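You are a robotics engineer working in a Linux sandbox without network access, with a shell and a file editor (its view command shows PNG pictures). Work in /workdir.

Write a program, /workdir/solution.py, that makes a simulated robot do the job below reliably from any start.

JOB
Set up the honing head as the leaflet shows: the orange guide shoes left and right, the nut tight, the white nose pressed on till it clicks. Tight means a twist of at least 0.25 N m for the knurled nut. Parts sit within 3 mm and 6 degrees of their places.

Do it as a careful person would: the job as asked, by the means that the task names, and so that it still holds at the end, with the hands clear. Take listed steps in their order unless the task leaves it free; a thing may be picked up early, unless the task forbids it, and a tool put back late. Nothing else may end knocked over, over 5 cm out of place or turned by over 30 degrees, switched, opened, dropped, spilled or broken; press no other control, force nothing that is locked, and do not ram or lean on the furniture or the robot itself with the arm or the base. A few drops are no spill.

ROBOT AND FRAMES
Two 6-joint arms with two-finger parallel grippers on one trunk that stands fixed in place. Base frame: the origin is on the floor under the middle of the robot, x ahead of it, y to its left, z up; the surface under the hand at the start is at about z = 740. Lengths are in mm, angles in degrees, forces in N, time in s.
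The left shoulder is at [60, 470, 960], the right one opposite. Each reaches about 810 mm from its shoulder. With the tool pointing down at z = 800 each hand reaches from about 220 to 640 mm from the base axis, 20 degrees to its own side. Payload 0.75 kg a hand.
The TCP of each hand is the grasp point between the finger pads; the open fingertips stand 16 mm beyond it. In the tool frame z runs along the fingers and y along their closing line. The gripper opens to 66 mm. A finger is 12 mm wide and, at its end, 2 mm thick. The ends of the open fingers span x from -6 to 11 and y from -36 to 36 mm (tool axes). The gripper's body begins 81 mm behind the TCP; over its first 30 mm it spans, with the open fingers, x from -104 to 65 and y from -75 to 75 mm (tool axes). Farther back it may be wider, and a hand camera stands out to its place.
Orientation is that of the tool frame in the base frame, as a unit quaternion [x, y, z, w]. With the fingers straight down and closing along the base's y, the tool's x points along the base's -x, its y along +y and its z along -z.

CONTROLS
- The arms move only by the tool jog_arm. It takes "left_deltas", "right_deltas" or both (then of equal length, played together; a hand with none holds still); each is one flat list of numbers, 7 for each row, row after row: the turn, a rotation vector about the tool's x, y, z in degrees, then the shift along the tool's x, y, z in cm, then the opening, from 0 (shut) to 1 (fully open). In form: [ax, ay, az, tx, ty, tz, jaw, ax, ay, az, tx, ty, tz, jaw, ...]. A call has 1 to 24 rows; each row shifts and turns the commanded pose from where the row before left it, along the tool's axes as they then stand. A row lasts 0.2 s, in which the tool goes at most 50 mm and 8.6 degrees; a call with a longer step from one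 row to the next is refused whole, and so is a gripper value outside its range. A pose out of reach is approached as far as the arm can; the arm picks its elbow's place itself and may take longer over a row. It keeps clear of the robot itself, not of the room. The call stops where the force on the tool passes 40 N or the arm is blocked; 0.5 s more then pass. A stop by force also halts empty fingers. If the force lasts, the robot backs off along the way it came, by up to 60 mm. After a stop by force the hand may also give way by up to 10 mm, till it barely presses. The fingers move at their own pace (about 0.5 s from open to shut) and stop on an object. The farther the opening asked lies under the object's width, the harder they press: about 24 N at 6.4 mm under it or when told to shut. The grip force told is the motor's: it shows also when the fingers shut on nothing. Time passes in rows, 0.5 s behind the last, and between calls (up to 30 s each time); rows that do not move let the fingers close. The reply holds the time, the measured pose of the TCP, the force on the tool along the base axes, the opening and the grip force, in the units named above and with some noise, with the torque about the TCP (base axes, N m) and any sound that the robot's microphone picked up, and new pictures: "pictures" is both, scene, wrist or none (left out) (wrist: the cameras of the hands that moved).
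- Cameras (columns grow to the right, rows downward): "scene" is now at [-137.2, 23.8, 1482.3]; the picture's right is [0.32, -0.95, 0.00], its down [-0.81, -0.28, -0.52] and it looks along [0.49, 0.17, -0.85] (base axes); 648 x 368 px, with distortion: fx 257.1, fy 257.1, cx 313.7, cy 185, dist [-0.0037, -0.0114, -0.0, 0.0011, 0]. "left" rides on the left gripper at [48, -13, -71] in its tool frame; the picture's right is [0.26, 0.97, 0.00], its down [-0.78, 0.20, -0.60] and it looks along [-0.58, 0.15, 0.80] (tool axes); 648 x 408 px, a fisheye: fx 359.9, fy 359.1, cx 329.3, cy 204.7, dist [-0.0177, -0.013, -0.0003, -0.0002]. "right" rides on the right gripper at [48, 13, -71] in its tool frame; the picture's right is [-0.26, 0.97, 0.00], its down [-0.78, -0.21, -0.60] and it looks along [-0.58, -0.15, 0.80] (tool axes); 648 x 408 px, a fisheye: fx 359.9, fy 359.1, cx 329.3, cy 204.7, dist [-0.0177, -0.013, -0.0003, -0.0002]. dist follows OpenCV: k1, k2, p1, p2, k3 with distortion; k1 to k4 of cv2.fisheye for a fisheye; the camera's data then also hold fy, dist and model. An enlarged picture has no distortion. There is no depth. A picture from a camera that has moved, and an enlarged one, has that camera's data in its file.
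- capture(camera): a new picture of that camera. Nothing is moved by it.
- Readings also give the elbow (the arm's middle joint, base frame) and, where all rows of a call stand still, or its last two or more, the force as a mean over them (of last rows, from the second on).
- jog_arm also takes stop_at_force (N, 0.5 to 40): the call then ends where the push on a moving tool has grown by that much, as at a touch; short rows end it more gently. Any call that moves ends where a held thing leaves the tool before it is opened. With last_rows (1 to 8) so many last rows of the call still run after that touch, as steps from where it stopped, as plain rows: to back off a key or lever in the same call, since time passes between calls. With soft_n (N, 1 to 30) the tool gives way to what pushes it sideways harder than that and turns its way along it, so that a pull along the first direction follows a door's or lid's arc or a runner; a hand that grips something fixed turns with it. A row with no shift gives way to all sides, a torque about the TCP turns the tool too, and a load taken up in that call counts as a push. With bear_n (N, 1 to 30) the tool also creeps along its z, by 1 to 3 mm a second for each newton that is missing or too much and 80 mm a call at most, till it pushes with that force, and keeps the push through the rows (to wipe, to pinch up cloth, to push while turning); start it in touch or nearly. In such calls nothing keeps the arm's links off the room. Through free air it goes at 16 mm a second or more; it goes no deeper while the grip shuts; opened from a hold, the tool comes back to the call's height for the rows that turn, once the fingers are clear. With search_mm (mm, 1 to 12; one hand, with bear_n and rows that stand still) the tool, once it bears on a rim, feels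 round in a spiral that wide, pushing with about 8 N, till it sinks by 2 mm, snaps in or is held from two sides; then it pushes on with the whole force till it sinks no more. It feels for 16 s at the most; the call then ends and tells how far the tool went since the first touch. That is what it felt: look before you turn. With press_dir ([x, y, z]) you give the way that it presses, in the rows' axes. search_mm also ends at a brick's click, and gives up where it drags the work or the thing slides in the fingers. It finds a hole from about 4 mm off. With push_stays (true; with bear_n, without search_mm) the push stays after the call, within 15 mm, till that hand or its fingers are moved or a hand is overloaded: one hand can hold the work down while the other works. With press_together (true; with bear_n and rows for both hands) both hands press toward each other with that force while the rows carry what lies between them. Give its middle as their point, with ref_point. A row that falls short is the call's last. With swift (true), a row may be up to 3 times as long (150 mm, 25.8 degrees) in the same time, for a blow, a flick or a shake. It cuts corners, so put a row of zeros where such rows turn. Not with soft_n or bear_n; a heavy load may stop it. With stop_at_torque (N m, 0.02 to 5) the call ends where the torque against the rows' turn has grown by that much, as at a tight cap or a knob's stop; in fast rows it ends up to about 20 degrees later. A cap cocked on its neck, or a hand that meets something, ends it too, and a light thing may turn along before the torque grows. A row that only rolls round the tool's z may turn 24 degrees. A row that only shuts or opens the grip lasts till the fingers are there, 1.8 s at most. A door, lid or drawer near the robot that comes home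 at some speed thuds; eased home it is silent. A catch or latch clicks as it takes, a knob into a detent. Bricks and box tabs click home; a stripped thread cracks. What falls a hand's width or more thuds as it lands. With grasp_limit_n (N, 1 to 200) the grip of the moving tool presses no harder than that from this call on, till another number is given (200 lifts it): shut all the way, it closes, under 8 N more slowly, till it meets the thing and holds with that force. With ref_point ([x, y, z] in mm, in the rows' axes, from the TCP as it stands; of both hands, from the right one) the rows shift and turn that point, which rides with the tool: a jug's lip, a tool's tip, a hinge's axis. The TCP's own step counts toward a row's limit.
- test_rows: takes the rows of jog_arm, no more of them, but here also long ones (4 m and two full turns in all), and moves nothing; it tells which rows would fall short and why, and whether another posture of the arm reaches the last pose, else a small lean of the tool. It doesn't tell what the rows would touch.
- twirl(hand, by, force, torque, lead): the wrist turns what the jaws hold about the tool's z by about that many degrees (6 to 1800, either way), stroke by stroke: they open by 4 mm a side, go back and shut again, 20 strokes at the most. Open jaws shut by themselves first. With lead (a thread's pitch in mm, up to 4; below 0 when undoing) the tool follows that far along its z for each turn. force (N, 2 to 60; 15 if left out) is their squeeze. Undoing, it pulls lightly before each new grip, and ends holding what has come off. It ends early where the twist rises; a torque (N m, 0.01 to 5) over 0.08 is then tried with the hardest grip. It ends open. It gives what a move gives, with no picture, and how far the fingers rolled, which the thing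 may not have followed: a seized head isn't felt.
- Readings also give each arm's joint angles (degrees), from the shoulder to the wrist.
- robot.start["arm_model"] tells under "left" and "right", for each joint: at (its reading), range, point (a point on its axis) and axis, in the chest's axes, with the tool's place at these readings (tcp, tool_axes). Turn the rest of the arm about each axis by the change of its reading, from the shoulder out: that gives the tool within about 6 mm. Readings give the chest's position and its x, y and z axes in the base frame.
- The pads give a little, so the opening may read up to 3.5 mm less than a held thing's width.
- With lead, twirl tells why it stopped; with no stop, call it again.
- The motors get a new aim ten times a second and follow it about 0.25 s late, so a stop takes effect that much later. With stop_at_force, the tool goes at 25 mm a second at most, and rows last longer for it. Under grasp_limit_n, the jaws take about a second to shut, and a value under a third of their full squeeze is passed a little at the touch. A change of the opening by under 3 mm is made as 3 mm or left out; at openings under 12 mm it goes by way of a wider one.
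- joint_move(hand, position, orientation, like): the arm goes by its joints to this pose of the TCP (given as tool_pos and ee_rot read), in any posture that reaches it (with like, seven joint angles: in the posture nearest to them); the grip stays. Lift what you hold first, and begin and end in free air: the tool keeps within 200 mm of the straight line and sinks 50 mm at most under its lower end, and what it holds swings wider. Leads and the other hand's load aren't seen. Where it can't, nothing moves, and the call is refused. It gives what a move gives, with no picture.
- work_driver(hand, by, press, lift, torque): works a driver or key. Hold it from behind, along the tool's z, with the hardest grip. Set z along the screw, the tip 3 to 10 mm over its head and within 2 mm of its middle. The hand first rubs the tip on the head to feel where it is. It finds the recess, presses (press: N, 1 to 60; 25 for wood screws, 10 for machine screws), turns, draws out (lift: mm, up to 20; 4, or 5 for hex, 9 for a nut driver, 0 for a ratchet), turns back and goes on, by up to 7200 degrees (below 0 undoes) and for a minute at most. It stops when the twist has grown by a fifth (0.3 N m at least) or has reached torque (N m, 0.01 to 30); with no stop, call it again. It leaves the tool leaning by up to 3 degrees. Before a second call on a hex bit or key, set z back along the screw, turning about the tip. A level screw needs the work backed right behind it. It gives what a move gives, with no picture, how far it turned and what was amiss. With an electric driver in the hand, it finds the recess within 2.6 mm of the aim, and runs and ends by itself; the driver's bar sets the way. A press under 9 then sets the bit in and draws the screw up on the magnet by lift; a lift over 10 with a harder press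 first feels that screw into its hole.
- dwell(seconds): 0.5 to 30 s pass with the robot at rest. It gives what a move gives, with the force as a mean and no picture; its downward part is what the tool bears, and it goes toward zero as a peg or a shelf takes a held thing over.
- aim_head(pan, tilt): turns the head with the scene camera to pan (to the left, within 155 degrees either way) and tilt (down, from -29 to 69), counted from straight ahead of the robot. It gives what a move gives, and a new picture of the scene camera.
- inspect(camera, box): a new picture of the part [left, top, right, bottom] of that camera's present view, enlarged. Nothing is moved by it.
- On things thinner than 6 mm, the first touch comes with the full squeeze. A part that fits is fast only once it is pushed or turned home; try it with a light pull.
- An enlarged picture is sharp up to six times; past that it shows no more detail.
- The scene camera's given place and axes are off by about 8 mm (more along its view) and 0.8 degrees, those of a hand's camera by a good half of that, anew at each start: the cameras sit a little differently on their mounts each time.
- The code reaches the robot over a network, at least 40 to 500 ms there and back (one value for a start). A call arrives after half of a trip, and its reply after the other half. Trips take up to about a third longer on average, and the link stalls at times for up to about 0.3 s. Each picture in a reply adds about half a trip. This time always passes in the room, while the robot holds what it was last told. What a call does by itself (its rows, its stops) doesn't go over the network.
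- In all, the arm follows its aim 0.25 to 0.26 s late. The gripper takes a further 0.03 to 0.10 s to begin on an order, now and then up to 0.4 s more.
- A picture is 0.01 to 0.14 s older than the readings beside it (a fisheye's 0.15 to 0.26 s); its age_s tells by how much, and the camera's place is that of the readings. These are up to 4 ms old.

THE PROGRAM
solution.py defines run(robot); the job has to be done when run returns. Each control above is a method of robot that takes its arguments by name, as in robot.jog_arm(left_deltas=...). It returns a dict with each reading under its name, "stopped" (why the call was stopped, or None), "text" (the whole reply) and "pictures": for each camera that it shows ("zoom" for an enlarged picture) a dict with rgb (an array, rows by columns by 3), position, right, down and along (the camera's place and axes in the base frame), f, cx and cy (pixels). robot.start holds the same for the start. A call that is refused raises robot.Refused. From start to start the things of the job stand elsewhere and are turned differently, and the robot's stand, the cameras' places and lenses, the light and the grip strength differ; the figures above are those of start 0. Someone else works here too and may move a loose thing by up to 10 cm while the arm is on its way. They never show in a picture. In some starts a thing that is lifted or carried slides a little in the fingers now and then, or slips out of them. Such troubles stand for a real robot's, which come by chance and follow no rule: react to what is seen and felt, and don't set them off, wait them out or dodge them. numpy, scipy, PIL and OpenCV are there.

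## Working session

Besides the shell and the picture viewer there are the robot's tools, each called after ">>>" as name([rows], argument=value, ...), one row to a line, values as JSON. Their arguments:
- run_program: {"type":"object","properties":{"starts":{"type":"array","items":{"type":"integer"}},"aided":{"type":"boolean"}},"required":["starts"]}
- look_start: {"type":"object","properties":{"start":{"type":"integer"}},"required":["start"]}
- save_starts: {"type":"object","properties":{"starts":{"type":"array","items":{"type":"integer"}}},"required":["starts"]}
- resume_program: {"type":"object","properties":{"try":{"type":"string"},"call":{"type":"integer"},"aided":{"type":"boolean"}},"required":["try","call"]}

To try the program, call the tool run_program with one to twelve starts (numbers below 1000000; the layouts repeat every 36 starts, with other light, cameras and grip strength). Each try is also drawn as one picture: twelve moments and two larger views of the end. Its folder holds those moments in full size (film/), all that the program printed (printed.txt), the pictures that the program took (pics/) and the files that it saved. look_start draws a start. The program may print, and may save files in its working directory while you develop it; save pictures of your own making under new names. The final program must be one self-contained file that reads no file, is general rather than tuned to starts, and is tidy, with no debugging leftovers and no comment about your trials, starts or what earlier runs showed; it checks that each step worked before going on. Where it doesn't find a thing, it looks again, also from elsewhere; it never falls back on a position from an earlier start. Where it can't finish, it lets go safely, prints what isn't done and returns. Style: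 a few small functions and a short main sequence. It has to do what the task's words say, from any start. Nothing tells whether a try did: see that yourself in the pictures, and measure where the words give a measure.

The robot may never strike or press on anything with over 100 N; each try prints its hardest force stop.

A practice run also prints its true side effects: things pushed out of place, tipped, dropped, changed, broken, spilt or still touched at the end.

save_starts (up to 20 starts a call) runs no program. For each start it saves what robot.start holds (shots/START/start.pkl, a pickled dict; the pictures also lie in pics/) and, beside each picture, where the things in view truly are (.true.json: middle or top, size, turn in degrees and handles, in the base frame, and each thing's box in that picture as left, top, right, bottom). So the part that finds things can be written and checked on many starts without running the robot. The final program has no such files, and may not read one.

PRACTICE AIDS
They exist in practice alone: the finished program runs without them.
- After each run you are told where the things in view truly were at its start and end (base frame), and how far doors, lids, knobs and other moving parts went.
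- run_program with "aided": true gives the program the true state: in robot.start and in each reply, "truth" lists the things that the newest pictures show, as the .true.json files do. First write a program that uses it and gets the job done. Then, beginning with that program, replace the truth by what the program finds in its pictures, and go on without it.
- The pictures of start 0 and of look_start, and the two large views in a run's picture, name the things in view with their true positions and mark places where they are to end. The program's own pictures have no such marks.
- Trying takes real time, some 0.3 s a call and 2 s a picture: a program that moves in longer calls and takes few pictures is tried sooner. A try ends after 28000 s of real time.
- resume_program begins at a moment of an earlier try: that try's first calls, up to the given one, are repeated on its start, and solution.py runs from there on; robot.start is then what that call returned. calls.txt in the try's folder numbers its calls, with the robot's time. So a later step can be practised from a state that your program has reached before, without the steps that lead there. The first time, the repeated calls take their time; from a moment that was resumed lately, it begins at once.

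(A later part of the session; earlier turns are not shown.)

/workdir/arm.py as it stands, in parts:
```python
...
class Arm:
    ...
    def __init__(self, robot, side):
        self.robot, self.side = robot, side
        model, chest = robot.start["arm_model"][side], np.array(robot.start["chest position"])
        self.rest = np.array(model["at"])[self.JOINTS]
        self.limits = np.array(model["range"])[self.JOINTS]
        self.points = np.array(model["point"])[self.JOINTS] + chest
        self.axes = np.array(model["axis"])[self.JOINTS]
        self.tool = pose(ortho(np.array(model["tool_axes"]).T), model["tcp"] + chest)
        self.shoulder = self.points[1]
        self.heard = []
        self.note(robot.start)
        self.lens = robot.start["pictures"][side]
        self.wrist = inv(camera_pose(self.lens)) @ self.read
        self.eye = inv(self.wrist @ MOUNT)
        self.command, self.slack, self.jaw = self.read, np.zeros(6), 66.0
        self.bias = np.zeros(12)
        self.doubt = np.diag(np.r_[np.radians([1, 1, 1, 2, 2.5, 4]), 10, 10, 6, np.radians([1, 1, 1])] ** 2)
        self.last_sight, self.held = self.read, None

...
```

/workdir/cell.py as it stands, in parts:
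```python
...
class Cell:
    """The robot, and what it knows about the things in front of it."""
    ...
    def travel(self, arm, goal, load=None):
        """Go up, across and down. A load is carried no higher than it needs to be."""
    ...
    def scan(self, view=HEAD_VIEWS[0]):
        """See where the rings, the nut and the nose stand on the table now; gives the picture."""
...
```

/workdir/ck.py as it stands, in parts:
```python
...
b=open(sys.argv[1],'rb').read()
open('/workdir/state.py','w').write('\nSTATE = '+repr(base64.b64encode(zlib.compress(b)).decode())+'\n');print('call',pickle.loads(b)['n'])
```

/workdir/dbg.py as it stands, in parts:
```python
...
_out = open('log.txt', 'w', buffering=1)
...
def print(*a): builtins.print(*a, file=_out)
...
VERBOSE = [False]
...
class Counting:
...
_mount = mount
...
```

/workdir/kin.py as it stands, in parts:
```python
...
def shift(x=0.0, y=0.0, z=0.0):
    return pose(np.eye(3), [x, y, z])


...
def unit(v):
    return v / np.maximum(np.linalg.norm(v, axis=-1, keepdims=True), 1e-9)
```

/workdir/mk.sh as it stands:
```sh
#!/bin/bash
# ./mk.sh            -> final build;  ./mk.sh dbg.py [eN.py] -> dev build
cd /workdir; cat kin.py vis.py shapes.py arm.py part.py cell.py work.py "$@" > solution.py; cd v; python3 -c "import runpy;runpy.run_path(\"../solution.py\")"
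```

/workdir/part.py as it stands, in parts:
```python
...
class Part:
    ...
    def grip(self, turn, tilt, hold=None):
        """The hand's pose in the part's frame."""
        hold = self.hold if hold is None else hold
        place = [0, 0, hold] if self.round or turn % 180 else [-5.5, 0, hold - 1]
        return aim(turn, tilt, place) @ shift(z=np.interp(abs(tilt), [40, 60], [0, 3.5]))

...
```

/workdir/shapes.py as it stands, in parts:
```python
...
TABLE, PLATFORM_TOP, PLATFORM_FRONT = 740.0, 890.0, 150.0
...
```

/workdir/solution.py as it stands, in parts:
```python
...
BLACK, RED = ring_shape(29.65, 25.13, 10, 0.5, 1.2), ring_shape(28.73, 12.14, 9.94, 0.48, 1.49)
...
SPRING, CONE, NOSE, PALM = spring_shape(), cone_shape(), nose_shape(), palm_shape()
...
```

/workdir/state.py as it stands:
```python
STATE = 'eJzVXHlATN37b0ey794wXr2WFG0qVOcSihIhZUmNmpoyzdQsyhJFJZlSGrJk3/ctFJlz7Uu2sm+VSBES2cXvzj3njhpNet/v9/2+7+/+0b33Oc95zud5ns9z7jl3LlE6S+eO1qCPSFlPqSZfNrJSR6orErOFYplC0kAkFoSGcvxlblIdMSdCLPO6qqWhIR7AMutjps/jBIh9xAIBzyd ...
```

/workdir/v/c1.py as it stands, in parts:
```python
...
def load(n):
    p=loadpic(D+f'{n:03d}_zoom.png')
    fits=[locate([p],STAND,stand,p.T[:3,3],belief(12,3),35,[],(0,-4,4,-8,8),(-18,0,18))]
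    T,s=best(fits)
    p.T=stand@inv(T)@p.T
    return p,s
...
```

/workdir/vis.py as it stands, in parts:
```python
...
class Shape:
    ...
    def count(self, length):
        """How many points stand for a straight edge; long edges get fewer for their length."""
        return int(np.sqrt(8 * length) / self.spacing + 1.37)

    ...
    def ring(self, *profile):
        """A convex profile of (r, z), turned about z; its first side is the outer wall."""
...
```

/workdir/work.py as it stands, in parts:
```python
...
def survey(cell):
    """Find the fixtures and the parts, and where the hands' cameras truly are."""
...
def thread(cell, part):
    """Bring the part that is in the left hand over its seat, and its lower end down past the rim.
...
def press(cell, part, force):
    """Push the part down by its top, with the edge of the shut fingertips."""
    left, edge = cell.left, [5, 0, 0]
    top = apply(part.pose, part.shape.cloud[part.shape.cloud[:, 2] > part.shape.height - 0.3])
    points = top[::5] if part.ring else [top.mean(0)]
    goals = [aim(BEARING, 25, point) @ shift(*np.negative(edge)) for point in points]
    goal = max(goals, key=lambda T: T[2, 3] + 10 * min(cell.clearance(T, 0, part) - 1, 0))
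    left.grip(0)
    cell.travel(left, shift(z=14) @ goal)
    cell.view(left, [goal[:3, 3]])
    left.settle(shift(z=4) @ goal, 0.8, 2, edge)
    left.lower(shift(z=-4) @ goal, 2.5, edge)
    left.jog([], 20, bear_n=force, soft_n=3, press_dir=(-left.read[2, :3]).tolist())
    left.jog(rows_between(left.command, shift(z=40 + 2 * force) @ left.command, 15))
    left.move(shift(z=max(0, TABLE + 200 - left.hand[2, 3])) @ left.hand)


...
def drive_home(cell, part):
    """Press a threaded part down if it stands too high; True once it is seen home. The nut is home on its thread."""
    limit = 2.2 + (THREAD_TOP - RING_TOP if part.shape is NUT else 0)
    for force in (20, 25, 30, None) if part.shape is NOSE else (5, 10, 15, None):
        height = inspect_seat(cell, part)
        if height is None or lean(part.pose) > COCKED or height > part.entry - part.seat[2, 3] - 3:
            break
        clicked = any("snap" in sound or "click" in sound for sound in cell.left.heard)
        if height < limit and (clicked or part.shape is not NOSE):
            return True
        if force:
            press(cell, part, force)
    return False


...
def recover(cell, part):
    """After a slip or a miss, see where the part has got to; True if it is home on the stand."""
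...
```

```bash
cd /workdir && python3 - <<'E'
import pickle,base64,zlib
st=pickle.load(open('shots/23/start.pkl','rb'))
d={k:st[k] for k in ('arm_model','chest position')}
open('state.py','w').write('\nSTATE = '+repr(base64.b64encode(zlib.compress(pickle.dumps(d))).decode())+'\n')
E
cat > e32.py <<'E'


def run(robot):
    import base64, zlib
    VERBOSE[0] = True
    robot = Counting(robot)
    now = robot.dwell(seconds=1)
    pics = {s: robot.capture(camera=s)['pictures'][s] for s in ('left', 'right')}
    robot.start = {**now, **pickle.loads(zlib.decompress(base64.b64decode(STATE))), 'pictures': pics}
    cell = Cell(robot); ring = cell.parts[0]
    ring.pose = shift(550, 50, TABLE + 66)
    try:
        survey(cell)
        cell.before = cell.scan()
        ring.pose = cell.stand @ ring.seat
        print('RECOVER', recover(cell, ring))
        _mount(cell, ring)
    except Exception:
        print('CRASH', traceback.format_exc())
    finally:
        _out.flush()
E
./mk.sh dbg.py state.py e32.py
```

```text
(no output)
```

>>> resume_program(try="035_start23", call=227)

```text
start 23: the program ran to its end; ended at 700 s after 143 calls; force stops 0; side effects: none; picture: runs/037_start23/film.png
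truly, at the start (base frame, mm): lower keeper ring middle [341.0, 105.0, 745.0], turned -58.0 degrees; honing stone middle [580.0, -88.0, 774.0], turned 180.0 degrees; honing stone middle [580.0, -133.0, 774.0], turned 180.0 degrees; honing stone middle [580.0, -178.0, 774.0], turned 180.0 degrees; honing stone middle [580.0, -223.0, 774.0], turned 180.0 degrees; guide shoe middle [580.0, -268.0, 774.0], turned 180.0 degrees; guide shoe middle [580.0, -313.0, 774.0], turned 180.0 degrees; return spring middle [620.0, 262.0, 767.0], turned -90.0 degrees; feed cone middle [620.0, 218.0, 775.0], turned -90.0 degrees; upper keeper ring middle [511.0, 315.0, 745.0], turned -125.0 degrees; knurled nut middle [350.0, 10.0, 746.0], turned -76.0 degrees; pilot nose middle [435.0, -78.0, 753.0], turned -55.0 degrees
truly, at the end (base frame, mm): lower keeper ring middle [550.0, 50.0, 785.0], turned -112.0 degrees; honing stone middle [580.0, -88.0, 774.0], turned 180.0 degrees; honing stone middle [580.0, -133.0, 774.0], turned 180.0 degrees; honing stone middle [580.0, -178.0, 774.0], turned 180.0 degrees; honing stone middle [580.0, -223.0, 774.0], turned 180.0 degrees; guide shoe middle [580.0, -268.0, 774.0], turned 180.0 degrees; guide shoe middle [580.0, -313.0, 774.0], turned 180.0 degrees; return spring middle [620.0, 262.0, 767.0], turned -90.0 degrees; feed cone middle [620.0, 218.0, 775.0], turned -90.0 degrees; upper keeper ring middle [511.0, 315.0, 745.0], turned -125.0 degrees; knurled nut middle [350.0, 10.0, 746.0], turned -76.0 degrees; pilot nose middle [435.0, -78.0, 753.0], turned -55.0 degrees; leaflet middle [755.0, -163.0, 873.0], turned -90.0 degrees
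```

```bash
cd /workdir && grep -v "^  L" runs/037_start23/log.txt | awk '/<height_over_seat/{f=1} f' | cut -c1-165 | head -110
```

```text
<height_over_seat #34 black ring 25.440849221598 [-0.35  0.23 25.44] lean 6.2 13s
    l #35 at [489.7 105.5 923.3] cmd [  0.8   1.6 -18.3] s [ 0.2  1.   1.   1.  -1.   1. ] F [-1.8, 0.8, 1.5] 2.03 w 66.0 
<height_over_seat #37 black ring 25.38262038380742 [-0.37  0.24 25.38] lean 6.3 13s
>press #37 black ring 5
    l #38 at [489.4 105.4 921.2] cmd [0. 0. 0.] s [0.3 0.9 0.9 1.  0.1 1. ] F [1.6, -1.0, 2.0] 1.5 w 0.0 
    l #39 at [490.  104.1 953. ] cmd [ 2.9 -2.5 50.6] s [ 0.3 -1.  -1.   1.   1.  -0.9] F [-0.1, -0.5, -3.8] -3.8 w 0.0 
    l #40 at [529.8  59.9 950. ] cmd [ 35.6 -46.  -20.7] s [ 1.  1. -1. -1.  1.  1.] F [-9.0, 9.4, -1.9] -1.9 w 0.0 
    l #41 at [531.3  58.4 851.1] cmd [  -5.3    1.9 -120.4] s [ 1.  1.  1. -1. -1.  1.] F [-7.5, 7.9, 18.4] 17.53 w 0.0 
  settle l False calls 0 #42 miss [ -2.33  -0.23 -25.74] [ 0.5  1.  -0.2] q [42. 43. 65. -2. 46.  3.]
  lower l False calls 0 #42 miss [ -2.33  -0.23 -33.74] [ 0.5  1.  -0.2] push 17.53
    l #43 at [530.1  58.9 851.6] cmd [0. 0. 0.] s [ 1.   1.   1.1 -1.  -1.6  1. ] F [0.4, 1.3, 8.7] 8.31 w 0.0 
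    l #44 at [525.4  62.5 874.8] cmd [ 0.  0. 50.] s [ 1.  -1.  -1.   0.8  1.   0. ] F [1.0, 0.3, -4.2] -4.09 w 0.0 
    l #45 at [525.9  61.7 941.2] cmd [-1.3  1.  65.3] s [ 1. -1. -1.  1.  1. -1.] F [-0.3, -0.4, -4.0] -3.63 w 0.0 
    l #46 at [489.4 107.6 923.3] cmd [-32.3  50.5 -23. ] s [-1. -1.  1.  1. -1. -1.] F [7.8, -7.7, -0.2] -0.47 w 66.0 
<height_over_seat #48 black ring 25.405442331737277 [-0.41  0.17 25.41] lean 6.3 13s
>press #48 black ring 10
    l #49 at [489.9 108.5 924. ] cmd [0. 0. 0.] s [-0.8 -0.9  0.8 -0.8  0.3 -0.7] F [1.9, -2.9, -2.0] -0.8 w 0.0 
    l #50 at [490.9 107.1 950.3] cmd [ 2.  -2.5 32.4] s [-0.8 -1.  -1.   1.   1.  -1. ] F [0.1, -1.6, -3.8] -3.8 w 0.0 
    l #51 at [527.2  58.1 947.5] cmd [ 32.4 -52.  -18. ] s [ 1.  1. -1. -1.  1.  1.] F [-9.2, 9.1, -2.6] -2.6 w 0.0 
    l #52 at [530.1  57.4 850.3] cmd [  -2.9    2.8 -117.9] s [ 1.  1.  1. -1. -1.  1.] F [-7.2, 6.9, 18.5] 17.17 w 0.0 
  settle l False calls 0 #53 miss [ -1.11   0.43 -25.2 ] [ 0.5  0.9 -0. ] q [42. 43. 65. -2. 46.  2.]
  lower l False calls 0 #53 miss [ -1.11   0.43 -33.2 ] [ 0.5  0.9 -0. ] push 17.17
    l #54 at [528.8  57.5 851.1] cmd [0. 0. 0.] s [ 1.   1.   0.8 -1.  -0.4  1. ] F [-1.4, 3.2, 12.3] 12.81 w 0.0 
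    l #55 at [523.7  62.1 879.7] cmd [ 0.  0. 60.] s [ 1.  -1.  -1.   1.   1.  -0.2] F [1.1, -0.6, -5.4] -4.17 w 0.0 
    l #56 at [523.2  61.7 940.5] cmd [-1.2  1.  60.4] s [ 1. -1. -1.  1.  1. -1.] F [-0.4, -0.8, -3.6] -3.55 w 0.0 
    l #57 at [492.  108.5 925.5] cmd [-29.7  50.4 -22.2] s [-1. -1.  1.  1. -1. -1.] F [5.6, -7.7, -2.1] -0.48 w 65.8 
<height_over_seat #59 black ring 25.41728543755039 [-0.36  0.23 25.42] lean 6.3 13s
>press #59 black ring 15
    l #60 at [493.9 109.2 926.8] cmd [0. 0. 0.] s [-0.8 -0.9  0.7  0.2 -0.4 -0.7] F [5.4, -4.1, 0.4] -0.91 w 0.0 
    l #61 at [494.6 108.6 949.3] cmd [ 1.8 -2.  29.3] s [-0.8 -1.  -1.   1.   1.  -1. ] F [0.7, -0.6, -4.1] -4.1 w 0.0 
    l #62 at [524.5  56.6 947.1] cmd [ 28.9 -53.3 -17. ] s [ 1.  1. -1. -1.  1.  1.] F [-8.3, 7.2, -1.6] -1.6 w 0.0 
    l #63 at [530.5  55.6 850.2] cmd [   4.1    8.8 -117.5] s [-1.   1.   1.  -1.  -1.  -0.7] F [-8.2, 5.7, 17.8] 16.76 w 0.0 
  settle l False calls 0 #64 miss [ -1.07   2.14 -25.25] [0.4 0.5 0.2] q [42. 44. 64. -2. 47.  2.]
  lower l False calls 0 #64 miss [ -1.07   2.14 -33.25] [0.4 0.5 0.2] push 16.76
    l #65 at [529.3  55.7 850.8] cmd [0. 0. 0.] s [-0.9  1.1 -0.2 -0.9  2.3 -0.7] F [-4.6, 3.7, 16.8] 16.78 w 0.0 
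    l #66 at [524.5  62.4 881.9] cmd [ 0.  0. 70.] s [-0.9 -1.  -1.   1.   1.  -1. ] F [1.3, -1.1, -4.6] -4.01 w 0.0 
    l #67 at [524.3  62.3 943.3] cmd [-1.3  0.9 58.1] s [-0.9 -1.  -1.   1.   1.  -1. ] F [0.0, -0.1, -3.9] -3.68 w 0.0 
    l #68 at [491.2 106.5 923.8] cmd [-34.6  45.5 -25.1] s [-1. -1.  1.  1. -1. -1.] F [9.8, -7.9, 0.0] -0.39 w 66.0 
<height_over_seat #70 black ring 25.432779866795272 [-0.35  0.24 25.43] lean 6.3 13s
RECOVER False
    l #71 at [491.2 107.1 950. ] cmd [ 2.1 -1.9 32.4] s [-1. -1. -1.  1.  1. -1.] F [0.5, -1.2, -3.9] -3.9 w 66.0 
    l #72 at [277.7 438.4 949.3] cmd [-211.8  330.   -11.1] s [-1. -1.  1. -1.  1. -1.] F [4.5, -1.9, 1.4] 0.77 w 66.0 
    r #73 at [464.2 -97.1 958.9] cmd [ 3.3  1.6 39.2] s [ 0.9 -1.  -1.  -1.   1.   1. ] F [0.9, 0.1, -3.9] -3.9 w 66.0 
    r #74 at [ 280.5 -440.8  952.3] cmd [-184.9 -338.7  -17.8] s [-1. -1.  1. -1.  1. -1.] F [4.8, 1.4, -0.4] 1.03 w 66.0 
<scan #76 [[552.0, 55.0], [509.0, 317.0], [353.0, 14.0], [438.0, -73.0]] 1s
>pick #76 black ring left part [552.2  54.8 811.9] lean 6 hand [552.2  54.9 811.4] az -27 t 24 low g30 e9
    l #77 at [523.6  75.2 938. ] cmd [ 238.  -368.5   -5.6] s [ 1.  1. -1. -1.  1. -1.] F [-8.5, 7.5, -1.8] -1.8 w 66.0 
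    l #78 at [519.7  71.9 890.5] cmd [ -6.7  -0.9 -50.5] s [ 1.  1.  1. -1. -1.  1.] F [2.9, -1.1, 2.7] 2.18 w 66.0 
    l #80 at [539.8  60.8 849.4] cmd [ 26.   -8.5 -39. ] s [-1.  1. -1. -1. -1. -1.] F [-8.8, 7.8, 1.9] 0.55 w 66.0 
    l #82 at [552.4  53.2 822.4] cmd [ 11.6  -5.5 -27.5] s [-1.  1. -1.  1. -1. -1.] F [-10.6, 8.6, 1.3] 0.67 w 66.0 
    l #83 at [552.4  55.4 823. ] cmd [0.1 1.3 8.1] s [-0.9  0.  -0.8  0.4 -1.  -1.3] F [-6.4, 5.3, -1.2] -1.18 w 66.0 
  settle l True calls 1 #83 miss [-0.8  -0.17 -1.86] [ 0.1 -0.  -0.3] q [43. 52. 53. -9. 52. 16.]
    l #84 at [552.7  55.9 821.4] cmd [-2.   2.1 -1.7] s [-0.8 -0.7  1.2 -0.5 -2.  -0.8] F [6.7, -6.9, -0.3] -0.65 w 66.0 
    l #85 at [552.5  57.  817.5] cmd [-4.7 -4.1 -5.4] s [ 1.2 -0.5  1.  -1.2 -1.2  0.9] F [8.0, -5.5, 0.3] -0.18 w 66.0 
    l #86 at [553.2  56.2 815.6] cmd [-1.5 -0.6 -8.6] s [ 1.2  0.1  1.1 -0.9 -1.3  1.1] F [3.8, -2.1, 1.3] 1.41 w 66.0 
    l #87 at [551.2  55.8 811.3] cmd [-1.4 -0.3 -5. ] s [ 1.   0.2  0.9 -0.8 -1.1  1. ] F [0.1, -0.4, 1.0] 1.6 w 66.0 
  lower l True calls 4 #87 miss [ 0.44 -0.55  0.84] [ 0.6  0.6 -0.6] push 1.6
    l #89 at [551.8  55.1 811.4] cmd [ 0.1 -0.  -3. ] s [ 1.   0.5  1.  -1.  -1.   1.1] F [0.7, -0.4, 1.4] 2.5 w 66.0 
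  settle l True calls 1 #89 miss [-0.13  0.11  0.37] [ 0.9  1.  -0.4] q [43. 52. 56. -9. 49. 17.]
    l #90 at [552.   55.7 809.2] cmd [0. 0. 0.] s [ 1.   0.8  1.  -0.2 -0.2  1. ] F [-4.5, 6.8, -0.2] 0.81 w 58.8 
    l #91 at [551.8  55.1 843.8] cmd [ 4.9 -4.9 58. ] s [ 1. -1. -1.  1.  1. -1.] F [0.9, -1.2, -6.2] -5.62 w 58.8 
<pick #92 w 58.8 F 33.0 held [-0.07  0.18  4.07] [-0.12  0.49  0.38] 2s
>thread #92 black ring
    l #93 at [551.4  55.1 868.4] cmd [-0.5  0.4 25.7] s [ 0.9 -1.  -1.   1.   1.  -1. ] F [2.6, -0.7, -4.9] -4.9 w 58.8 
    l #94 at [551.   58.2 914. ] cmd [ 1.3  9.2 37.7] s [-1. -1.  1.  1. -1. -1.] F [10.9, -10.8, -1.8] -1.8 w 58.8 
    l #95 at [551.9  52.9 899.6] cmd [ -0.7  -9.1 -28.7] s [ 1.  1. -1. -1. -1.  1.] F [-8.6, 7.9, -0.5] -1.17 w 58.8 
    r #96 at [ 456.8 -107.6  954.1] cmd [178.6 329.7   8. ] s [ 1.  1. -1.  1.  1. -1.] F [-7.5, -5.6, -1.1] -0.79 w 66.0 
    r #97 at [466.3 -96.9 941.6] cmd [  8.4  10.7 -14.4] s [ 1.  1. -1.  1. -1. -1.] F [-5.1, -4.1, -0.8] -0.81 w 66.0 
<watch #99 [ 0.17 -2.91 43.86] [-0.49 -0.68] 1s
    l #100 at [550.5  56.1 888.1] cmd [  0.6   9.7 -16.2] s [-1.  1.  1.  1. -1. -1.] F [-0.3, -1.8, 2.6] 2.29 w 58.8 
    l #101 at [551.6  55.2 881.4] cmd [-1.7 -4.  -6.1] s [ 0.5  1.   0.9 -0.9  0.1  0.8] F [0.7, -0.2, 1.7] 2.37 w 58.8 
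    l #102 at [551.7  55.4 874.3] cmd [ 0.4 -1.6 -4.7] s [ 0.9  1.   0.4 -0.7 -0.9  0.6] F [-3.0, 4.3, 1.1] 0.92 w 58.8 
    l #103 at [551.8  55.2 866.5] cmd [ 1.7 -0.2 -4.5] s [ 0.5  0.9  0.4 -0.1 -1.4  0.3] F [-9.6, 7.4, 0.5] 0.3 w 58.8 
    l #104 at [552.2  54.9 864.7] cmd [-0.  -1.8 -2.8] s [ 1.   1.   0.1 -1.  -1.2  0.9] F [-7.1, 7.2, 0.1] 0.05 w 58.8 
    l #105 at [552.9  54.3 863. ] cmd [ 0.4 -0.3 -0.5] s [ 1.   1.   0.1 -1.   0.1  0.8] F [-8.6, 7.2, 0.3] -0.21 w 58.8 
  lower l True calls 5 #105 miss [-1.1   0.97 -0.33] [-0.8 -0.8  0. ] push -0.21
<watch #107 [ 0.56 -1.49  7.72] [0.75 0.9 ] 1s
    l #108 at [553.1  53.8 863.3] cmd [2.4 5.9 2.6] s [-1.   0.1  1.2  1.1  0.1 -1. ] F [1.6, -3.8, 1.1] 0.16 w 58.8 
    l #109 at [552.1  54.9 862.4] cmd [-3.5 -2.7  4.9] s [ 0.7 -0.5  1.1 -1.2  1.   0.9] F [0.4, -0.9, -1.8] -1.99 w 58.8 
  settle l True calls 2 #109 miss [-0.27  0.47 -0.5 ] [-1.  -1.1  0. ] q [41. 46. 59. -1. 48.  1.]
    l #110 at [553.1  54.4 862.4] cmd [-0.7 -0.6 -6.5] s [ 1.  -0.   1.2 -0.9 -1.2  0.7] F [6.0, -3.7, 1.4] 0.24 w 58.8 
    l #111 at [551.9  55.2 859.1] cmd [-0.6  0.4 -0.3] s [ 0.9 -0.2  0.9 -0.1  0.2  0.5] F [6.9, -4.9, -0.2] -0.17 w 58.8 
    l #112 at [552.   55.1 857.2] cmd [-0.   0.2 -4.1] s [ 0.9  0.   0.9 -0.1  1.1  0.5] F [4.7, -4.7, 0.4] -0.04 w 58.8 
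  lower l True calls 3 #112 miss [-0.23  0.23  0.73] [-0.7 -0.7 -0.1] push -0.04
  settle l True calls 0 #112 miss [-0.23  0.23  0.53] [-0.7 -0.7 -0.1] q [41. 46. 60. -1. 46.  1.]
    l #113 at [552.7  54.5 856.1] cmd [ 0.1  0.5 -6.2] s [ 0.7  0.4  1.1  0.  -0.7  0.3] F [3.0, -2.8, 1.9] 1.37 w 58.8 
    l #114 at [552.4  54.8 854.8] cmd [-0.5  0.4 -1.2] s [ 0.8  0.4  1.1 -0.1 -0.9  0.4] F [0.7, -1.5, 2.3] 1.25 w 58.8 
    l #115 at [552.3  54.6 853.1] cmd [-0.3  0.6 -2.6] s [ 0.6  0.4  1.1 -0.  -0.9  0.3] F [1.4, -0.7, 2.2] 2.21 w 58.8 
    l #116 at [552.   55.7 849.7] cmd [-0.3  0.5 -2.3] s [0.7 0.4 0.9 1.  1.1 0.3] F [4.5, -3.1, 1.2] 1.21 w 58.8 
  lower l True calls 4 #116 miss [-0.17 -0.36  0.65] [-0.4 -0.3  0. ] push 1.21
<watch #118 [-0.48  0.07 -6.01] [0.59 0.54] 1s
<thread #118  4s
    l #119 at [551.6  55.7 841.3] cmd [ 1.4 -1.6 -8.6] s [ 1.   0.9  0.1  0.5 -1.   0.5] F [-7.7, 6.5, 0.7] 0.88 w 58.8 
    l #120 at [552.5  55.5 834. ] cmd [-1.4  1.  -9.7] s [ 1.   0.9  1.2  0.2 -1.4  0.4] F [0.0, 1.0, 2.4] 2.46 w 58.8 
    l #121 at [552.3  55.4 828.4] cmd [ 3.3  1.7 -4.3] s [-0.2  1.  -0.   1.2  1.1 -0.9] F [-2.3, 1.1, 2.1] 2.6 w 58.8 
    l #122 at [552.7  55.7 824.2] cmd [ 1.3  0.8 -5.5] s [-0.8  1.1 -0.   0.2 -0.9 -0.9] F [-1.8, 0.6, 2.3] 2.82 w 58.8 
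    l #123 at [552.6  55.5 817.3] cmd [-3.3 -5.  -4.2] s [ 1.   1.  -0.4 -1.1  0.5  0.9] F [-2.1, 2.1, 1.6] 1.88 w 58.8 
    l #124 at [552.4  55.4 811.7] cmd [ 0.2 -0.8 -5.5] s [ 1.   1.  -0.5 -0.7 -0.8  1.1] F [-5.1, 5.4, 2.8] 2.27 w 58.8 
    l #125 at [552.5  55.7 805.4] cmd [ 0.7 -0.9 -4.3] s [ 1.1  1.  -0.9 -0.9 -1.2  0.9] F [-10.8, 9.2, 0.7] 1.71 w 58.8 
    l #126 at [552.8  55.8 800.3] cmd [ 0.1 -0.7 -6. ] s [ 1.1  1.  -1.  -0.4 -1.4  1. ] F [-8.5, 8.1, 3.2] 2.86 w 58.8 
    l #127 at [552.8  55.9 794.7] cmd [-4.1  2.7 -9.9] s [ 1.1  0.9  1.1 -0.5 -1.7  1.1] F [-1.3, 2.0, 4.5] 3.64 w 58.8 
    l #128 at [552.4  55.8 788.8] cmd [ 0.2 -1.1 -5. ] s [ 1.1  1.   0.3 -1.1  0.   0.8] F [-2.6, 2.4, 3.0] 2.5 w 58.8 
    l #129 at [552.6  55.9 788. ] cmd [-0.5 -0.3 -2.4] s [ 1.1  1.   0.6 -0.6 -1.2  1. ] F [-3.6, 3.0, 5.6] 4.37 w 58.8 
    l #130 at [552.7  55.9 788. ] cmd [-0.3 -0.5 -1.1] s [ 1.1  1.1  0.5 -0.2 -1.1  0.7] F [-3.5, 5.1, 6.5] 6.16 w 58.8 
    l #131 at [552.7  55.9 787.9] cmd [-0.4 -0.5 -0.9] s [ 1.1  1.   0.5  0.4 -1.2  0.7] F [-8.4, 8.7, 7.9] 6.86 w 58.8 
    l #132 at [552.7  55.8 787.8] cmd [-0.4 -0.6 -0.8] s [ 1.1  1.   0.4  0.8 -1.2  0.5] F [-4.0, 5.3, 7.2] 7.81 w 58.8 
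    l #133 at [552.7  55.8 787.6] cmd [ 3.   3.2 -0.7] s [-0.5  1.   0.2  1.5 -1.  -1. ] F [-7.7, 5.9, 7.6] 7.67 w 58.8 
  lower l True calls 15 #133 miss [-0.82 -0.54 -0.66] [-0.7 -0.7 -0.5] push 7.67
    l #134 at [552.2  56.  787. ] cmd [ 0.   0.  10.7] s [-0.5 -0.3  0.1  0.9  2.6 -1.1] F [1.8, -0.5, -2.0] -0.5 w 58.8 
    l #135 at [550.   56.8 786.1] cmd [0. 0. 0.] s [-0.6 -0.2  0.  -1.1 -1.4 -0.7] F [-4.9, 4.3, -0.3] -0.39 w 66.0 
```

```bash
cd /workdir && python3 - <<'E'
def sub(f,a,b):
    s=open(f).read(); assert s.count(a)==1,(f,a,s.count(a)); open(f,'w').write(s.replace(a,b))
sub('work.py','''    left.grip(0)
    cell.travel(left, shift(z=14) @ goal)
''','''    outward = 9 * part.ring * unit((goal - cell.stand)[:2, 3])
    left.grip(0)
    cell.travel(left, shift(*outward, 14) @ goal)
''')
E
./mk.sh dbg.py state.py e32.py
```

```text
(no output)
```

>>> resume_program(try="035_start23", call=227)

```text
start 23: the program ran to its end; ended at 689 s after 141 calls; force stops 0; side effects: none; picture: runs/038_start23/film.png
truly, at the start (base frame, mm): lower keeper ring middle [341.0, 105.0, 745.0], turned -58.0 degrees; honing stone middle [580.0, -88.0, 774.0], turned 180.0 degrees; honing stone middle [580.0, -133.0, 774.0], turned 180.0 degrees; honing stone middle [580.0, -178.0, 774.0], turned 180.0 degrees; honing stone middle [580.0, -223.0, 774.0], turned 180.0 degrees; guide shoe middle [580.0, -268.0, 774.0], turned 180.0 degrees; guide shoe middle [580.0, -313.0, 774.0], turned 180.0 degrees; return spring middle [620.0, 262.0, 767.0], turned -90.0 degrees; feed cone middle [620.0, 218.0, 775.0], turned -90.0 degrees; upper keeper ring middle [511.0, 315.0, 745.0], turned -125.0 degrees; knurled nut middle [350.0, 10.0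, 746.0], turned -76.0 degrees; pilot nose middle [435.0, -78.0, 753.0], turned -55.0 degrees
truly, at the end (base frame, mm): lower keeper ring middle [550.0, 50.0, 785.0], turned -112.0 degrees; honing stone middle [580.0, -88.0, 774.0], turned 180.0 degrees; honing stone middle [580.0, -133.0, 774.0], turned 180.0 degrees; honing stone middle [580.0, -178.0, 774.0], turned 180.0 degrees; honing stone middle [580.0, -223.0, 774.0], turned 180.0 degrees; guide shoe middle [580.0, -268.0, 774.0], turned 180.0 degrees; guide shoe middle [580.0, -313.0, 774.0], turned 180.0 degrees; return spring middle [620.0, 262.0, 767.0], turned -90.0 degrees; feed cone middle [620.0, 218.0, 775.0], turned -90.0 degrees; upper keeper ring middle [511.0, 315.0, 745.0], turned -125.0 degrees; knurled nut middle [350.0, 10.0, 746.0], turned -76.0 degrees; pilot nose middle [435.0, -78.0, 753.0], turned -55.0 degrees; leaflet middle [755.0, -163.0, 873.0], turned -90.0 degrees
```

```bash
cd /workdir && grep -v "^  L" runs/038_start23/log.txt | awk '/>press/{f=1} f' | cut -c1-165 | head -48; grep -v "^  L\|^    [lr] #" runs/038_start23/log.txt | tail -22 | cut -c1-165
```

```text
>press #37 black ring 5
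    l #38 at [489.3 106.  926.1] cmd [0. 0. 0.] s [ 0.8 -0.9  0.7  1.5 -0.3  0.4] F [4.2, -2.8, -1.2] -0.61 w 0.0 
    l #39 at [491.7 104.6 947.4] cmd [ 2.1 -1.6 29.8] s [ 0.8 -1.  -1.   1.   1.  -0.6] F [1.3, -0.7, -3.7] -3.7 w 0.0 
    l #40 at [517.9  57.9 950.4] cmd [ 25.1 -45.8 -15. ] s [ 1.  1. -1. -1.  1.  1.] F [-8.0, 8.3, -2.4] -2.4 w 0.0 
    l #41 at [518.4  57.  834.2] cmd [   0.7    8.2 -120.7] s [-1.  1.  1. -1. -1.  1.] F [0.0, -0.9, 2.8] 2.6 w 0.0 
    l #43 at [521.4  57.8 827.4] cmd [12.3 -2.8 -3.4] s [-1.3  1.2 -1.2 -1.5 -3.  -1.1] F [-21.2, 17.0, 7.6] 7.05 w 0.0 
  settle l False calls 1 #43 miss [ 5.92 -0.48 -1.63] [-0.4 -1.2 -0.1] q [42. 45. 65. -1. 46.  3.]
  lower l False calls 0 #43 miss [ 5.92 -0.48 -9.63] [-0.4 -1.2 -0.1] push 7.05
    l #44 at [521.7  57.6 827.3] cmd [0. 0. 0.] s [-1.1  1.2 -1.9 -1.2  4.  -1. ] F [-2.1, 0.3, 7.8] 8.0 w 0.0 
    l #45 at [519.7  62.8 855.8] cmd [ 0.  0. 50.] s [-1.  -1.  -1.   0.3  1.  -1. ] F [-0.1, -1.4, -4.5] -4.45 w 0.0 
    l #46 at [519.8  62.4 938.8] cmd [-1.6  1.1 84.3] s [-1. -1. -1.  1.  1. -1.] F [-0.2, -0.8, -4.0] -3.75 w 0.0 
    l #47 at [489.4 107.2 926.6] cmd [-31.   45.3 -20.5] s [-1. -1.  1.  1. -1. -1.] F [9.0, -8.5, 0.4] -0.21 w 66.0 
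<height_over_seat #49 black ring 25.45018719013808 [-0.36  0.23 25.45] lean 6.2 11s
>press #49 black ring 10
    l #50 at [488.9 108.8 927.1] cmd [0. 0. 0.] s [-0.9 -0.9  0.7 -1.  -1.6 -0.7] F [1.4, -1.8, -1.5] -2.06 w 0.0 
    l #51 at [489.9 106.7 949.8] cmd [ 1.1 -1.8 28.5] s [-0.9 -1.  -1.   1.   1.  -1. ] F [2.9, -4.3, -1.9] -1.9 w 0.0 
    l #52 at [517.1  61.6 945.5] cmd [ 24.3 -49.7 -17.4] s [ 1.  1. -1. -1.  1.  1.] F [-8.6, 7.7, -2.5] -2.5 w 0.0 
    l #53 at [521.7  58.8 838.4] cmd [  -2.1    1.7 -115.9] s [ 1.  1.  1. -1. -1.  1.] F [1.5, -1.1, 2.9] 2.39 w 0.0 
    l #55 at [522.   57.7 830.3] cmd [13.   0.9 -7.4] s [-1.3  1.3 -1.1 -1.  -3.1 -1.2] F [-22.8, 18.2, 9.4] 10.21 w 0.0 
  settle l False calls 1 #55 miss [ 5.66  0.76 -4.44] [-0.6 -0.9  0. ] q [43. 45. 65. -2. 46.  3.]
  lower l False calls 0 #55 miss [  5.66   0.76 -12.44] [-0.6 -0.9  0. ] push 10.21
    l #56 at [522.4  57.6 828.3] cmd [0. 0. 0.] s [-1.1  1.3 -2.4 -0.2  7.1 -1.1] F [-6.3, 3.6, 12.1] 11.31 w 0.0 
    l #57 at [519.3  65.  859.6] cmd [ 0.  0. 60.] s [-1. -1. -1.  1.  1. -1.] F [0.5, -3.0, -5.1] -4.18 w 0.0 
    l #58 at [519.6  64.8 940.6] cmd [-1.5  1.1 80.5] s [-1. -1. -1.  1.  1. -1.] F [-0.3, -1.6, -4.3] -3.59 w 0.0 
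    l #59 at [488.7 106.7 923.4] cmd [-30.6  42.9 -22.2] s [-1. -1.  1.  1. -1. -1.] F [7.9, -8.1, 0.0] -0.42 w 65.8 
<height_over_seat #61 black ring 25.439019536100545 [-0.37  0.22 25.44] lean 6.2 12s
>press #61 black ring 15
    l #62 at [489.3 108.  924.8] cmd [0. 0. 0.] s [-0.8 -0.9  0.7 -0.9 -0.6 -0.4] F [2.8, -2.9, -1.4] -0.74 w 0.0 
    l #63 at [490.1 107.4 949.6] cmd [ 1.7 -2.  31.1] s [-0.8 -1.  -1.   0.1  1.  -0.8] F [-0.4, -1.6, -3.0] -3.0 w 0.0 
    l #64 at [517.6  59.5 946.4] cmd [ 24.2 -50.5 -17.2] s [ 1.  1. -1. -1.  1.  1.] F [-7.8, 8.4, -1.9] -1.9 w 0.0 
    l #65 at [519.1  60.4 837.3] cmd [   1.5    8.2 -116.8] s [-1.  1.  1. -1. -1.  1.] F [0.7, -0.9, 2.7] 2.53 w 0.0 
    l #67 at [521.9  58.9 829. ] cmd [11.7 -4.8 -6.2] s [-1.3  1.2 -1.  -1.7 -3.9 -0.7] F [-23.2, 20.4, 10.5] 10.02 w 0.0 
  settle l False calls 1 #67 miss [ 5.7  -0.42 -3.18] [-0.8 -1.7 -0.5] q [42. 45. 65. -1. 47.  3.]
  lower l False calls 0 #67 miss [  5.7   -0.42 -11.18] [-0.8 -1.7 -0.5] push 10.02
    l #68 at [522.6  58.4 828.8] cmd [0. 0. 0.] s [-1.   1.4 -2.6 -1.2  8.2 -0.7] F [-7.7, 5.4, 17.0] 15.65 w 0.0 
    l #69 at [518.6  64.7 865.1] cmd [ 0.  0. 70.] s [-1. -1. -1.  1.  1. -1.] F [0.4, -1.3, -5.1] -4.58 w 0.0 
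    l #70 at [518.4  65.4 939.9] cmd [-1.4  1.1 75. ] s [-1. -1. -1.  1.  1. -1.] F [-0.4, -0.5, -3.2] -3.55 w 0.0 
    l #71 at [491.4 108.2 923.5] cmd [-29.5  42.3 -21.6] s [-1. -1.  1.  1. -1. -1.] F [6.1, -5.7, -1.9] -0.98 w 66.0 
<height_over_seat #73 black ring 25.45598603728979 [-0.38  0.22 25.46] lean 6.3 12s
RECOVER False
    l #74 at [492.7 107.7 951.6] cmd [ 2.2 -2.  32.9] s [-1. -1. -1.  1.  1. -1.] F [4.0, -3.1, -2.6] -2.6 w 66.0 
    l #75 at [277.6 437.6 949.6] cmd [-213.4  329.5  -12.3] s [-1. -1.  1. -1.  1. -1.] F [4.8, -1.5, 0.7] 0.58 w 66.0 
    r #76 at [462.2 -95.4 952.2] cmd [ 0.5 -2.  25.8] s [ 0.5 -1.  -1.  -1.   1.   1. ] F [-1.1, 0.0, -3.8] -3.8 w 66.0 
    r #77 at [ 280.1 -439.9  951.4] cmd [-183.7 -339.6  -11. ] s [-1. -1.  1. -1.  1. -1.] F [5.0, 1.1, 1.0] 0.94 w 66.0 
<scan #79 [[551.0, 55.0], [509.0, 317.0], [352.0, 14.0], [438.0, -73.0]] 1s
>pick #79 black ring left part [551.9  54.8 811.9] lean 6 hand [551.8  54.8 811.4] az -27 t 24 low g30 e9
    l #80 at [520.6  74.6 937.5] cmd [ 237.8 -368.3   -6.3] s [ 1.  1. -1. -1.  1. -1.] F [-7.3, 8.9, -1.8] -1.8 w 66.0 
    l #81 at [520.1  70.1 891.4] cmd [ -4.4  -0.5 -50.1] s [ 1.  1.  1. -1. -1.  1.] F [1.9, -1.7, 2.0] 2.49 w 66.0 
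  settle l False calls 1 #67 miss [ 5.7  -0.42 -3.18] [-0.8 -1.7 -0.5] q [42. 45. 65. -1. 47.  3.]
  lower l False calls 0 #67 miss [  5.7   -0.42 -11.18] [-0.8 -1.7 -0.5] push 10.02
<height_over_seat #73 black ring 25.45598603728979 [-0.38  0.22 25.46] lean 6.3 12s
RECOVER False
<scan #79 [[551.0, 55.0], [509.0, 317.0], [352.0, 14.0], [438.0, -73.0]] 1s
>pick #79 black ring left part [551.9  54.8 811.9] lean 6 hand [551.8  54.8 811.4] az -27 t 24 low g30 e9
  settle l True calls 2 #87 miss [ 0.67 -0.5   1.09] [-0.1 -0.1  0.3] q [43. 52. 54. -9. 52. 16.]
  lower l True calls 3 #90 miss [ 1.38 -1.55  2.58] [ 0.  -0.   0.2] push -0.5
  settle l True calls 1 #92 miss [ 0.08 -0.04 -0.86] [0.3 0.4 0.2] q [43. 52. 54. -9. 50. 17.]
<pick #95 w 58.8 F 32.8 held [ 0.12 -0.37  5.16] [-0.32 -0.5  -0.22] 2s
>thread #95 black ring
<watch #102 [-1.41  1.3  41.3 ] [-0.16  0.57] 1s
  lower l True calls 7 #110 miss [ 0.69  1.44 -0.14] [0.5 0.8 0.6] push 1.22
<watch #112 [-0.83 -1.35  6.99] [-1.3   0.55] 1s
  settle l True calls 2 #114 miss [ 0.06  0.84 -0.54] [0.3 0.6 0.7] q [41. 44. 62. -0. 44. -1.]
  lower l True calls 2 #116 miss [ 1.17 -0.49  1.36] [0.2 0.6 0.5] push 0.37
  settle l True calls 1 #117 miss [0.07 0.29 0.8 ] [0.4 1.  0.6] q [41. 44. 63. -1. 43. -1.]
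  lower l True calls 4 #121 miss [-0.13  0.46 -0.56] [0.3 0.7 0.7] push 0.09
<watch #123 [-0.11 -0.23 -5.06] [-0.99  0.26] 1s
<thread #123  4s
  lower l True calls 11 #134 miss [-0.21 -0.12  0.16] [0.1 0.5 0.6] push 2.39
<height_over_seat #141 black ring -0.9884356756962234 [ 0.07 -0.14 -0.99] lean 0.5 3s
```

```bash
cd /workdir && python3 - <<'E'
def sub(f,a,b):
    s=open(f).read(); assert s.count(a)==1,(f,a,s.count(a)); open(f,'w').write(s.replace(a,b))
sub('work.py','''    outward = 9 * part.ring * unit((goal - cell.stand)[:2, 3])
    left.grip(0)
    cell.travel(left, shift(*outward, 14) @ goal)
''','''    left.grip(0)
    cell.travel(left, shift(z=14) @ goal)
''')
sub('work.py','''    """Press a threaded part down if it stands too high; True once it is seen home. The nut is home on its thread."""
''','''    """Press a threaded part down if it stands too high; True once it is seen home.

    The nut is home on top of its thread. The black ring lies too close by the body to be pressed.
    """
''')
sub('work.py','''    for force in (20, 25, 30, None) if part.shape is NOSE else (5, 10, 15, None):
''','''    for force in *{NOSE: (20, 25, 30), BLACK: ()}.get(part.shape, (5, 10, 15)), None:
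''')
E
./mk.sh; awk 'length>120{print FILENAME": "FNR": "length}' solution.py; diff old/r34/solution.py solution.py; for d in runs/03[0134]_start*; do grep -H "^>press" $d/log.txt | grep -v nose; done; cat e29.py e30.py
```

```text
879a880
>         self.phases = range(0, 360, 45) if shape is SPRING else (0,)  # turns at which a coil may be found
1212,1213c1213,1214
<     def look(self, arm, part, radius):
<         """See where a part that isn't in the hand lies."""
---
>     def look(self, arm, part, grip, radius):
>         """See where a part that isn't in the hand lies; gives the grip, which doesn't turn with a round part."""
1217c1218
<                         for turn in (range(0, 360, 45) if part.shape is SPRING else [0]))
---
>                         for turn in part.phases)
1225c1226,1227
<         part.pose = T
---
>         turned, part.pose = heading((inv(part.pose) @ T)[:, 0]), T
>         return spin(-turned) @ grip if part.round else grip
1227c1229
<     def fit_held(self, picture, arm, part):
---
>     def fit_held(self, picture, arm, part, turns=(0,)):
1232c1234
<                      for T in (hand @ pitch(swing) @ arm.held for swing in swings)]
---
>                      for T in (hand @ pitch(swing) @ arm.held @ spin(turn) for swing in swings for turn in turns)]
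1238c1240
<     def look_held(self, arm, part):
---
>     def look_held(self, arm, part, turns=(0,)):
1240c1242
<         T = self.fit_held(arm.picture(part.ends(arm.hand @ arm.held), part.width / 2 + 15), arm, part)
---
>         T = self.fit_held(arm.picture(part.ends(arm.hand @ arm.held), part.width / 2 + 15), arm, part, turns)
1287,1288c1289,1291
<             cocked = [seat @ shift(z=rim + z) @ spin(turn) @ pitch(tilt)
<                       for z, turn, tilt in product((-6, 0), range(0, 360, 45), (10, 22))]
---
>             on_rim = product((rim - 6, rim), range(0, 360, 45), (10, 22))
>             wedged = product(np.arange(4, rim, 8), range(0, 360, 90), (7,))
>             cocked = [seat @ shift(z=z) @ spin(turn) @ pitch(tilt) for z, turn, tilt in (*on_rim, *wedged)]
1344c1347
<     cell.look(arm, part, 8 if slotted and sighted else 25)
---
>     grip = cell.look(arm, part, grip, 8 if slotted and sighted else 25)
1346c1349
<     cell.look(arm, part, 6)
---
>     grip = cell.look(arm, part, grip, 6)
1350c1353
<     cell.look(arm, part, 4)
---
>     grip = cell.look(arm, part, grip, 4)
1360c1363
<     if not cell.look_held(arm, part):
---
>     if not cell.look_held(arm, part, part.phases):
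1580c1583,1586
<     """Press a threaded part down if it stands too high; True once it is seen home. The nut is home on its thread."""
---
>     """Press a threaded part down if it stands too high; True once it is seen home.
> 
>     The nut is home on top of its thread. The black ring lies too close by the body to be pressed.
>     """
1582c1588
<     for force in (20, 25, 30, None) if part.shape is NOSE else (5, 10, 15, None):
---
>     for force in *{NOSE: (20, 25, 30), BLACK: ()}.get(part.shape, (5, 10, 15)), None:

# dev only: forced drops
NOW = dict(todo=[])
DICE = [None]
def drop(self, part):
    print(f'FORCED drop of {part.name} #{self.robot.n} at {apply(self.hand @ self.held, part.shape.middle).round()}')
    self.jaw = min(66, self.width + 6); self.jog([], 3); self.jaw = 0; self.jog([], 1)
    self.command, self.slack = self.read, np.zeros(6)
    raise Stopped('forced')
_pick3 = pick
def pick(cell, arm, part, grip):
    _pick3(cell, arm, part, grip)
    if NOW['todo'] and NOW['todo'][0] != 'stand':
        kind = NOW['todo'].pop(0)
        if kind != 'lift':
            for _ in range(300):
                xy = DICE[0].uniform([330, -100], [480, 250]); T = arm.hand @ pitch(-kind)
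                T = shift(*xy - T[:2, 3], TABLE + 35 - part.shape.lowest(T @ arm.held)) @ T
                if arm.room(T) > 8 and cell.clearance(T, 66, part) > 25: break
            cell.travel(arm, T, part)
        drop(arm, part)
_pick3.__name__ = 'pick'
_watch3 = Cell.watch
def watch(cell, part):
    _watch3(cell, part)
    if NOW['todo'] and NOW['todo'][0] == 'stand':
        NOW['todo'].pop(0); drop(cell.left, part)
Cell.watch = watch
_mount2 = mount
def mount(cell, part):
    key = round(cell.robot.start['left_tool_pos'][0], 1)
    if DICE[0] is None: DICE[0] = np.random.default_rng(int(key * 10))
    NOW['todo'] = list(MODE.get(key, {}).get(cell.parts.index(part), []))
    _mount2(cell, part)
MODE = {268.9: {7: [25], 9: ['stand'], 11: ['lift', 55]},
        325.2: {8: [25], 10: ['stand'], 11: [45]},
        325.7: {7: [20], 8: [20], 11: [60]},
        328.2: {8: [30], 9: ['lift'], 10: [50], 11: ['lift']}}

# dev only: forced drops
NOW = dict(todo=[])
DICE = [None]
def drop(self, part):
    print(f'FORCED drop of {part.name} #{self.robot.n} at {apply(self.hand @ self.held, part.shape.middle).round()}')
    self.jaw = min(66, self.width + 6); self.jog([], 3); self.jaw = 0; self.jog([], 1)
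    self.command, self.slack = self.read, np.zeros(6)
    raise Stopped('forced')
_pick3 = pick
def pick(cell, arm, part, grip):
    _pick3(cell, arm, part, grip)
    if NOW['todo'] and NOW['todo'][0] != 'stand':
        kind = NOW['todo'].pop(0)
        if kind != 'lift':
            for _ in range(300):
                xy = DICE[0].uniform([330, -100], [480, 250]); T = arm.hand @ pitch(-kind)
                T = shift(*xy - T[:2, 3], TABLE + 35 - part.shape.lowest(T @ arm.held)) @ T
                if arm.room(T) > 8 and cell.clearance(T, 66, part) > 25: break
            cell.travel(arm, T, part)
        drop(arm, part)
_pick3.__name__ = 'pick'
_watch3 = Cell.watch
def watch(cell, part):
    _watch3(cell, part)
    if NOW['todo'] and NOW['todo'][0] == 'stand':
        NOW['todo'].pop(0); drop(cell.left, part)
Cell.watch = watch
_mount2 = mount
def mount(cell, part):
    key = round(cell.robot.start['left_tool_pos'][0], 1)
    if DICE[0] is None: DICE[0] = np.random.default_rng(int(key * 10))
    NOW['todo'] = list(MODE.get(key, {}).get(cell.parts.index(part), []))
    _mount2(cell, part)

OFF = dict(by=None, n=0, todo=[])
_over = over
def over(cell, part, z, held=None):
    T = _over(cell, part, z, held)
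    return T if OFF['by'] is None or held is not None else shift(*OFF['by']) @ T
_watch4 = Cell.watch
def watch(cell, part):
    _watch4(cell, part); OFF['n'] += 1
    if OFF['n'] >= 3: OFF['by'] = None
Cell.watch = watch
_thread3 = thread
def thread(cell, part):
    OFF['n'] = 0
    if OFF['todo']:
        r, a = OFF['todo'].pop(0); OFF['by'] = polar(r, BEARING + a)[0]; print('FORCED offset', part.name, r, a)
    try: _thread3(cell, part)
    finally: OFF['by'] = None
_mount3 = mount
def mount(cell, part):
    key = round(cell.robot.start['left_tool_pos'][0], 1); k = cell.parts.index(part)
    OFF['todo'] = list(COCK.get(key, {}).get(k, []))
    if k == 0 and key == 331.2:
        arm = cell.left; cell.park(cell.right); cell.park(arm); arm.move(shift(z=60) @ arm.hand)
        q = arm.joints.copy()
        for a in np.linspace(q[4], 3, 4)[1:]:
            q[4] = a; T = arm.forward(q)[0] @ inv(MOUNT); arm.jog(rows_between(arm.command, T, 30))
        print('FORCED twist', arm.joints, arm.hand[:3, 3]); arm.untwist(); print('FORCED untwisted', arm.joints, arm.hand[:3, 3], arm.reply['text'][:600])
    _mount3(cell, part)
MODE = {331.2: {10: ['stand']}, 314.9: {9: ['stand']}}
COCK = {331.2: {0: [(2, 0)], 9: [(2, 0)]}, 306.8: {0: [(2, 180)], 9: [(2, 180)], 10: [(2, 0)]},
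        314.9: {0: [(2, 90)], 10: [(2, 180)]}, 313.4: {9: [(2.5, 40)], 10: [(2.5, 90)], 11: [(2, 0)], 8: [(3, 0)]}}
```

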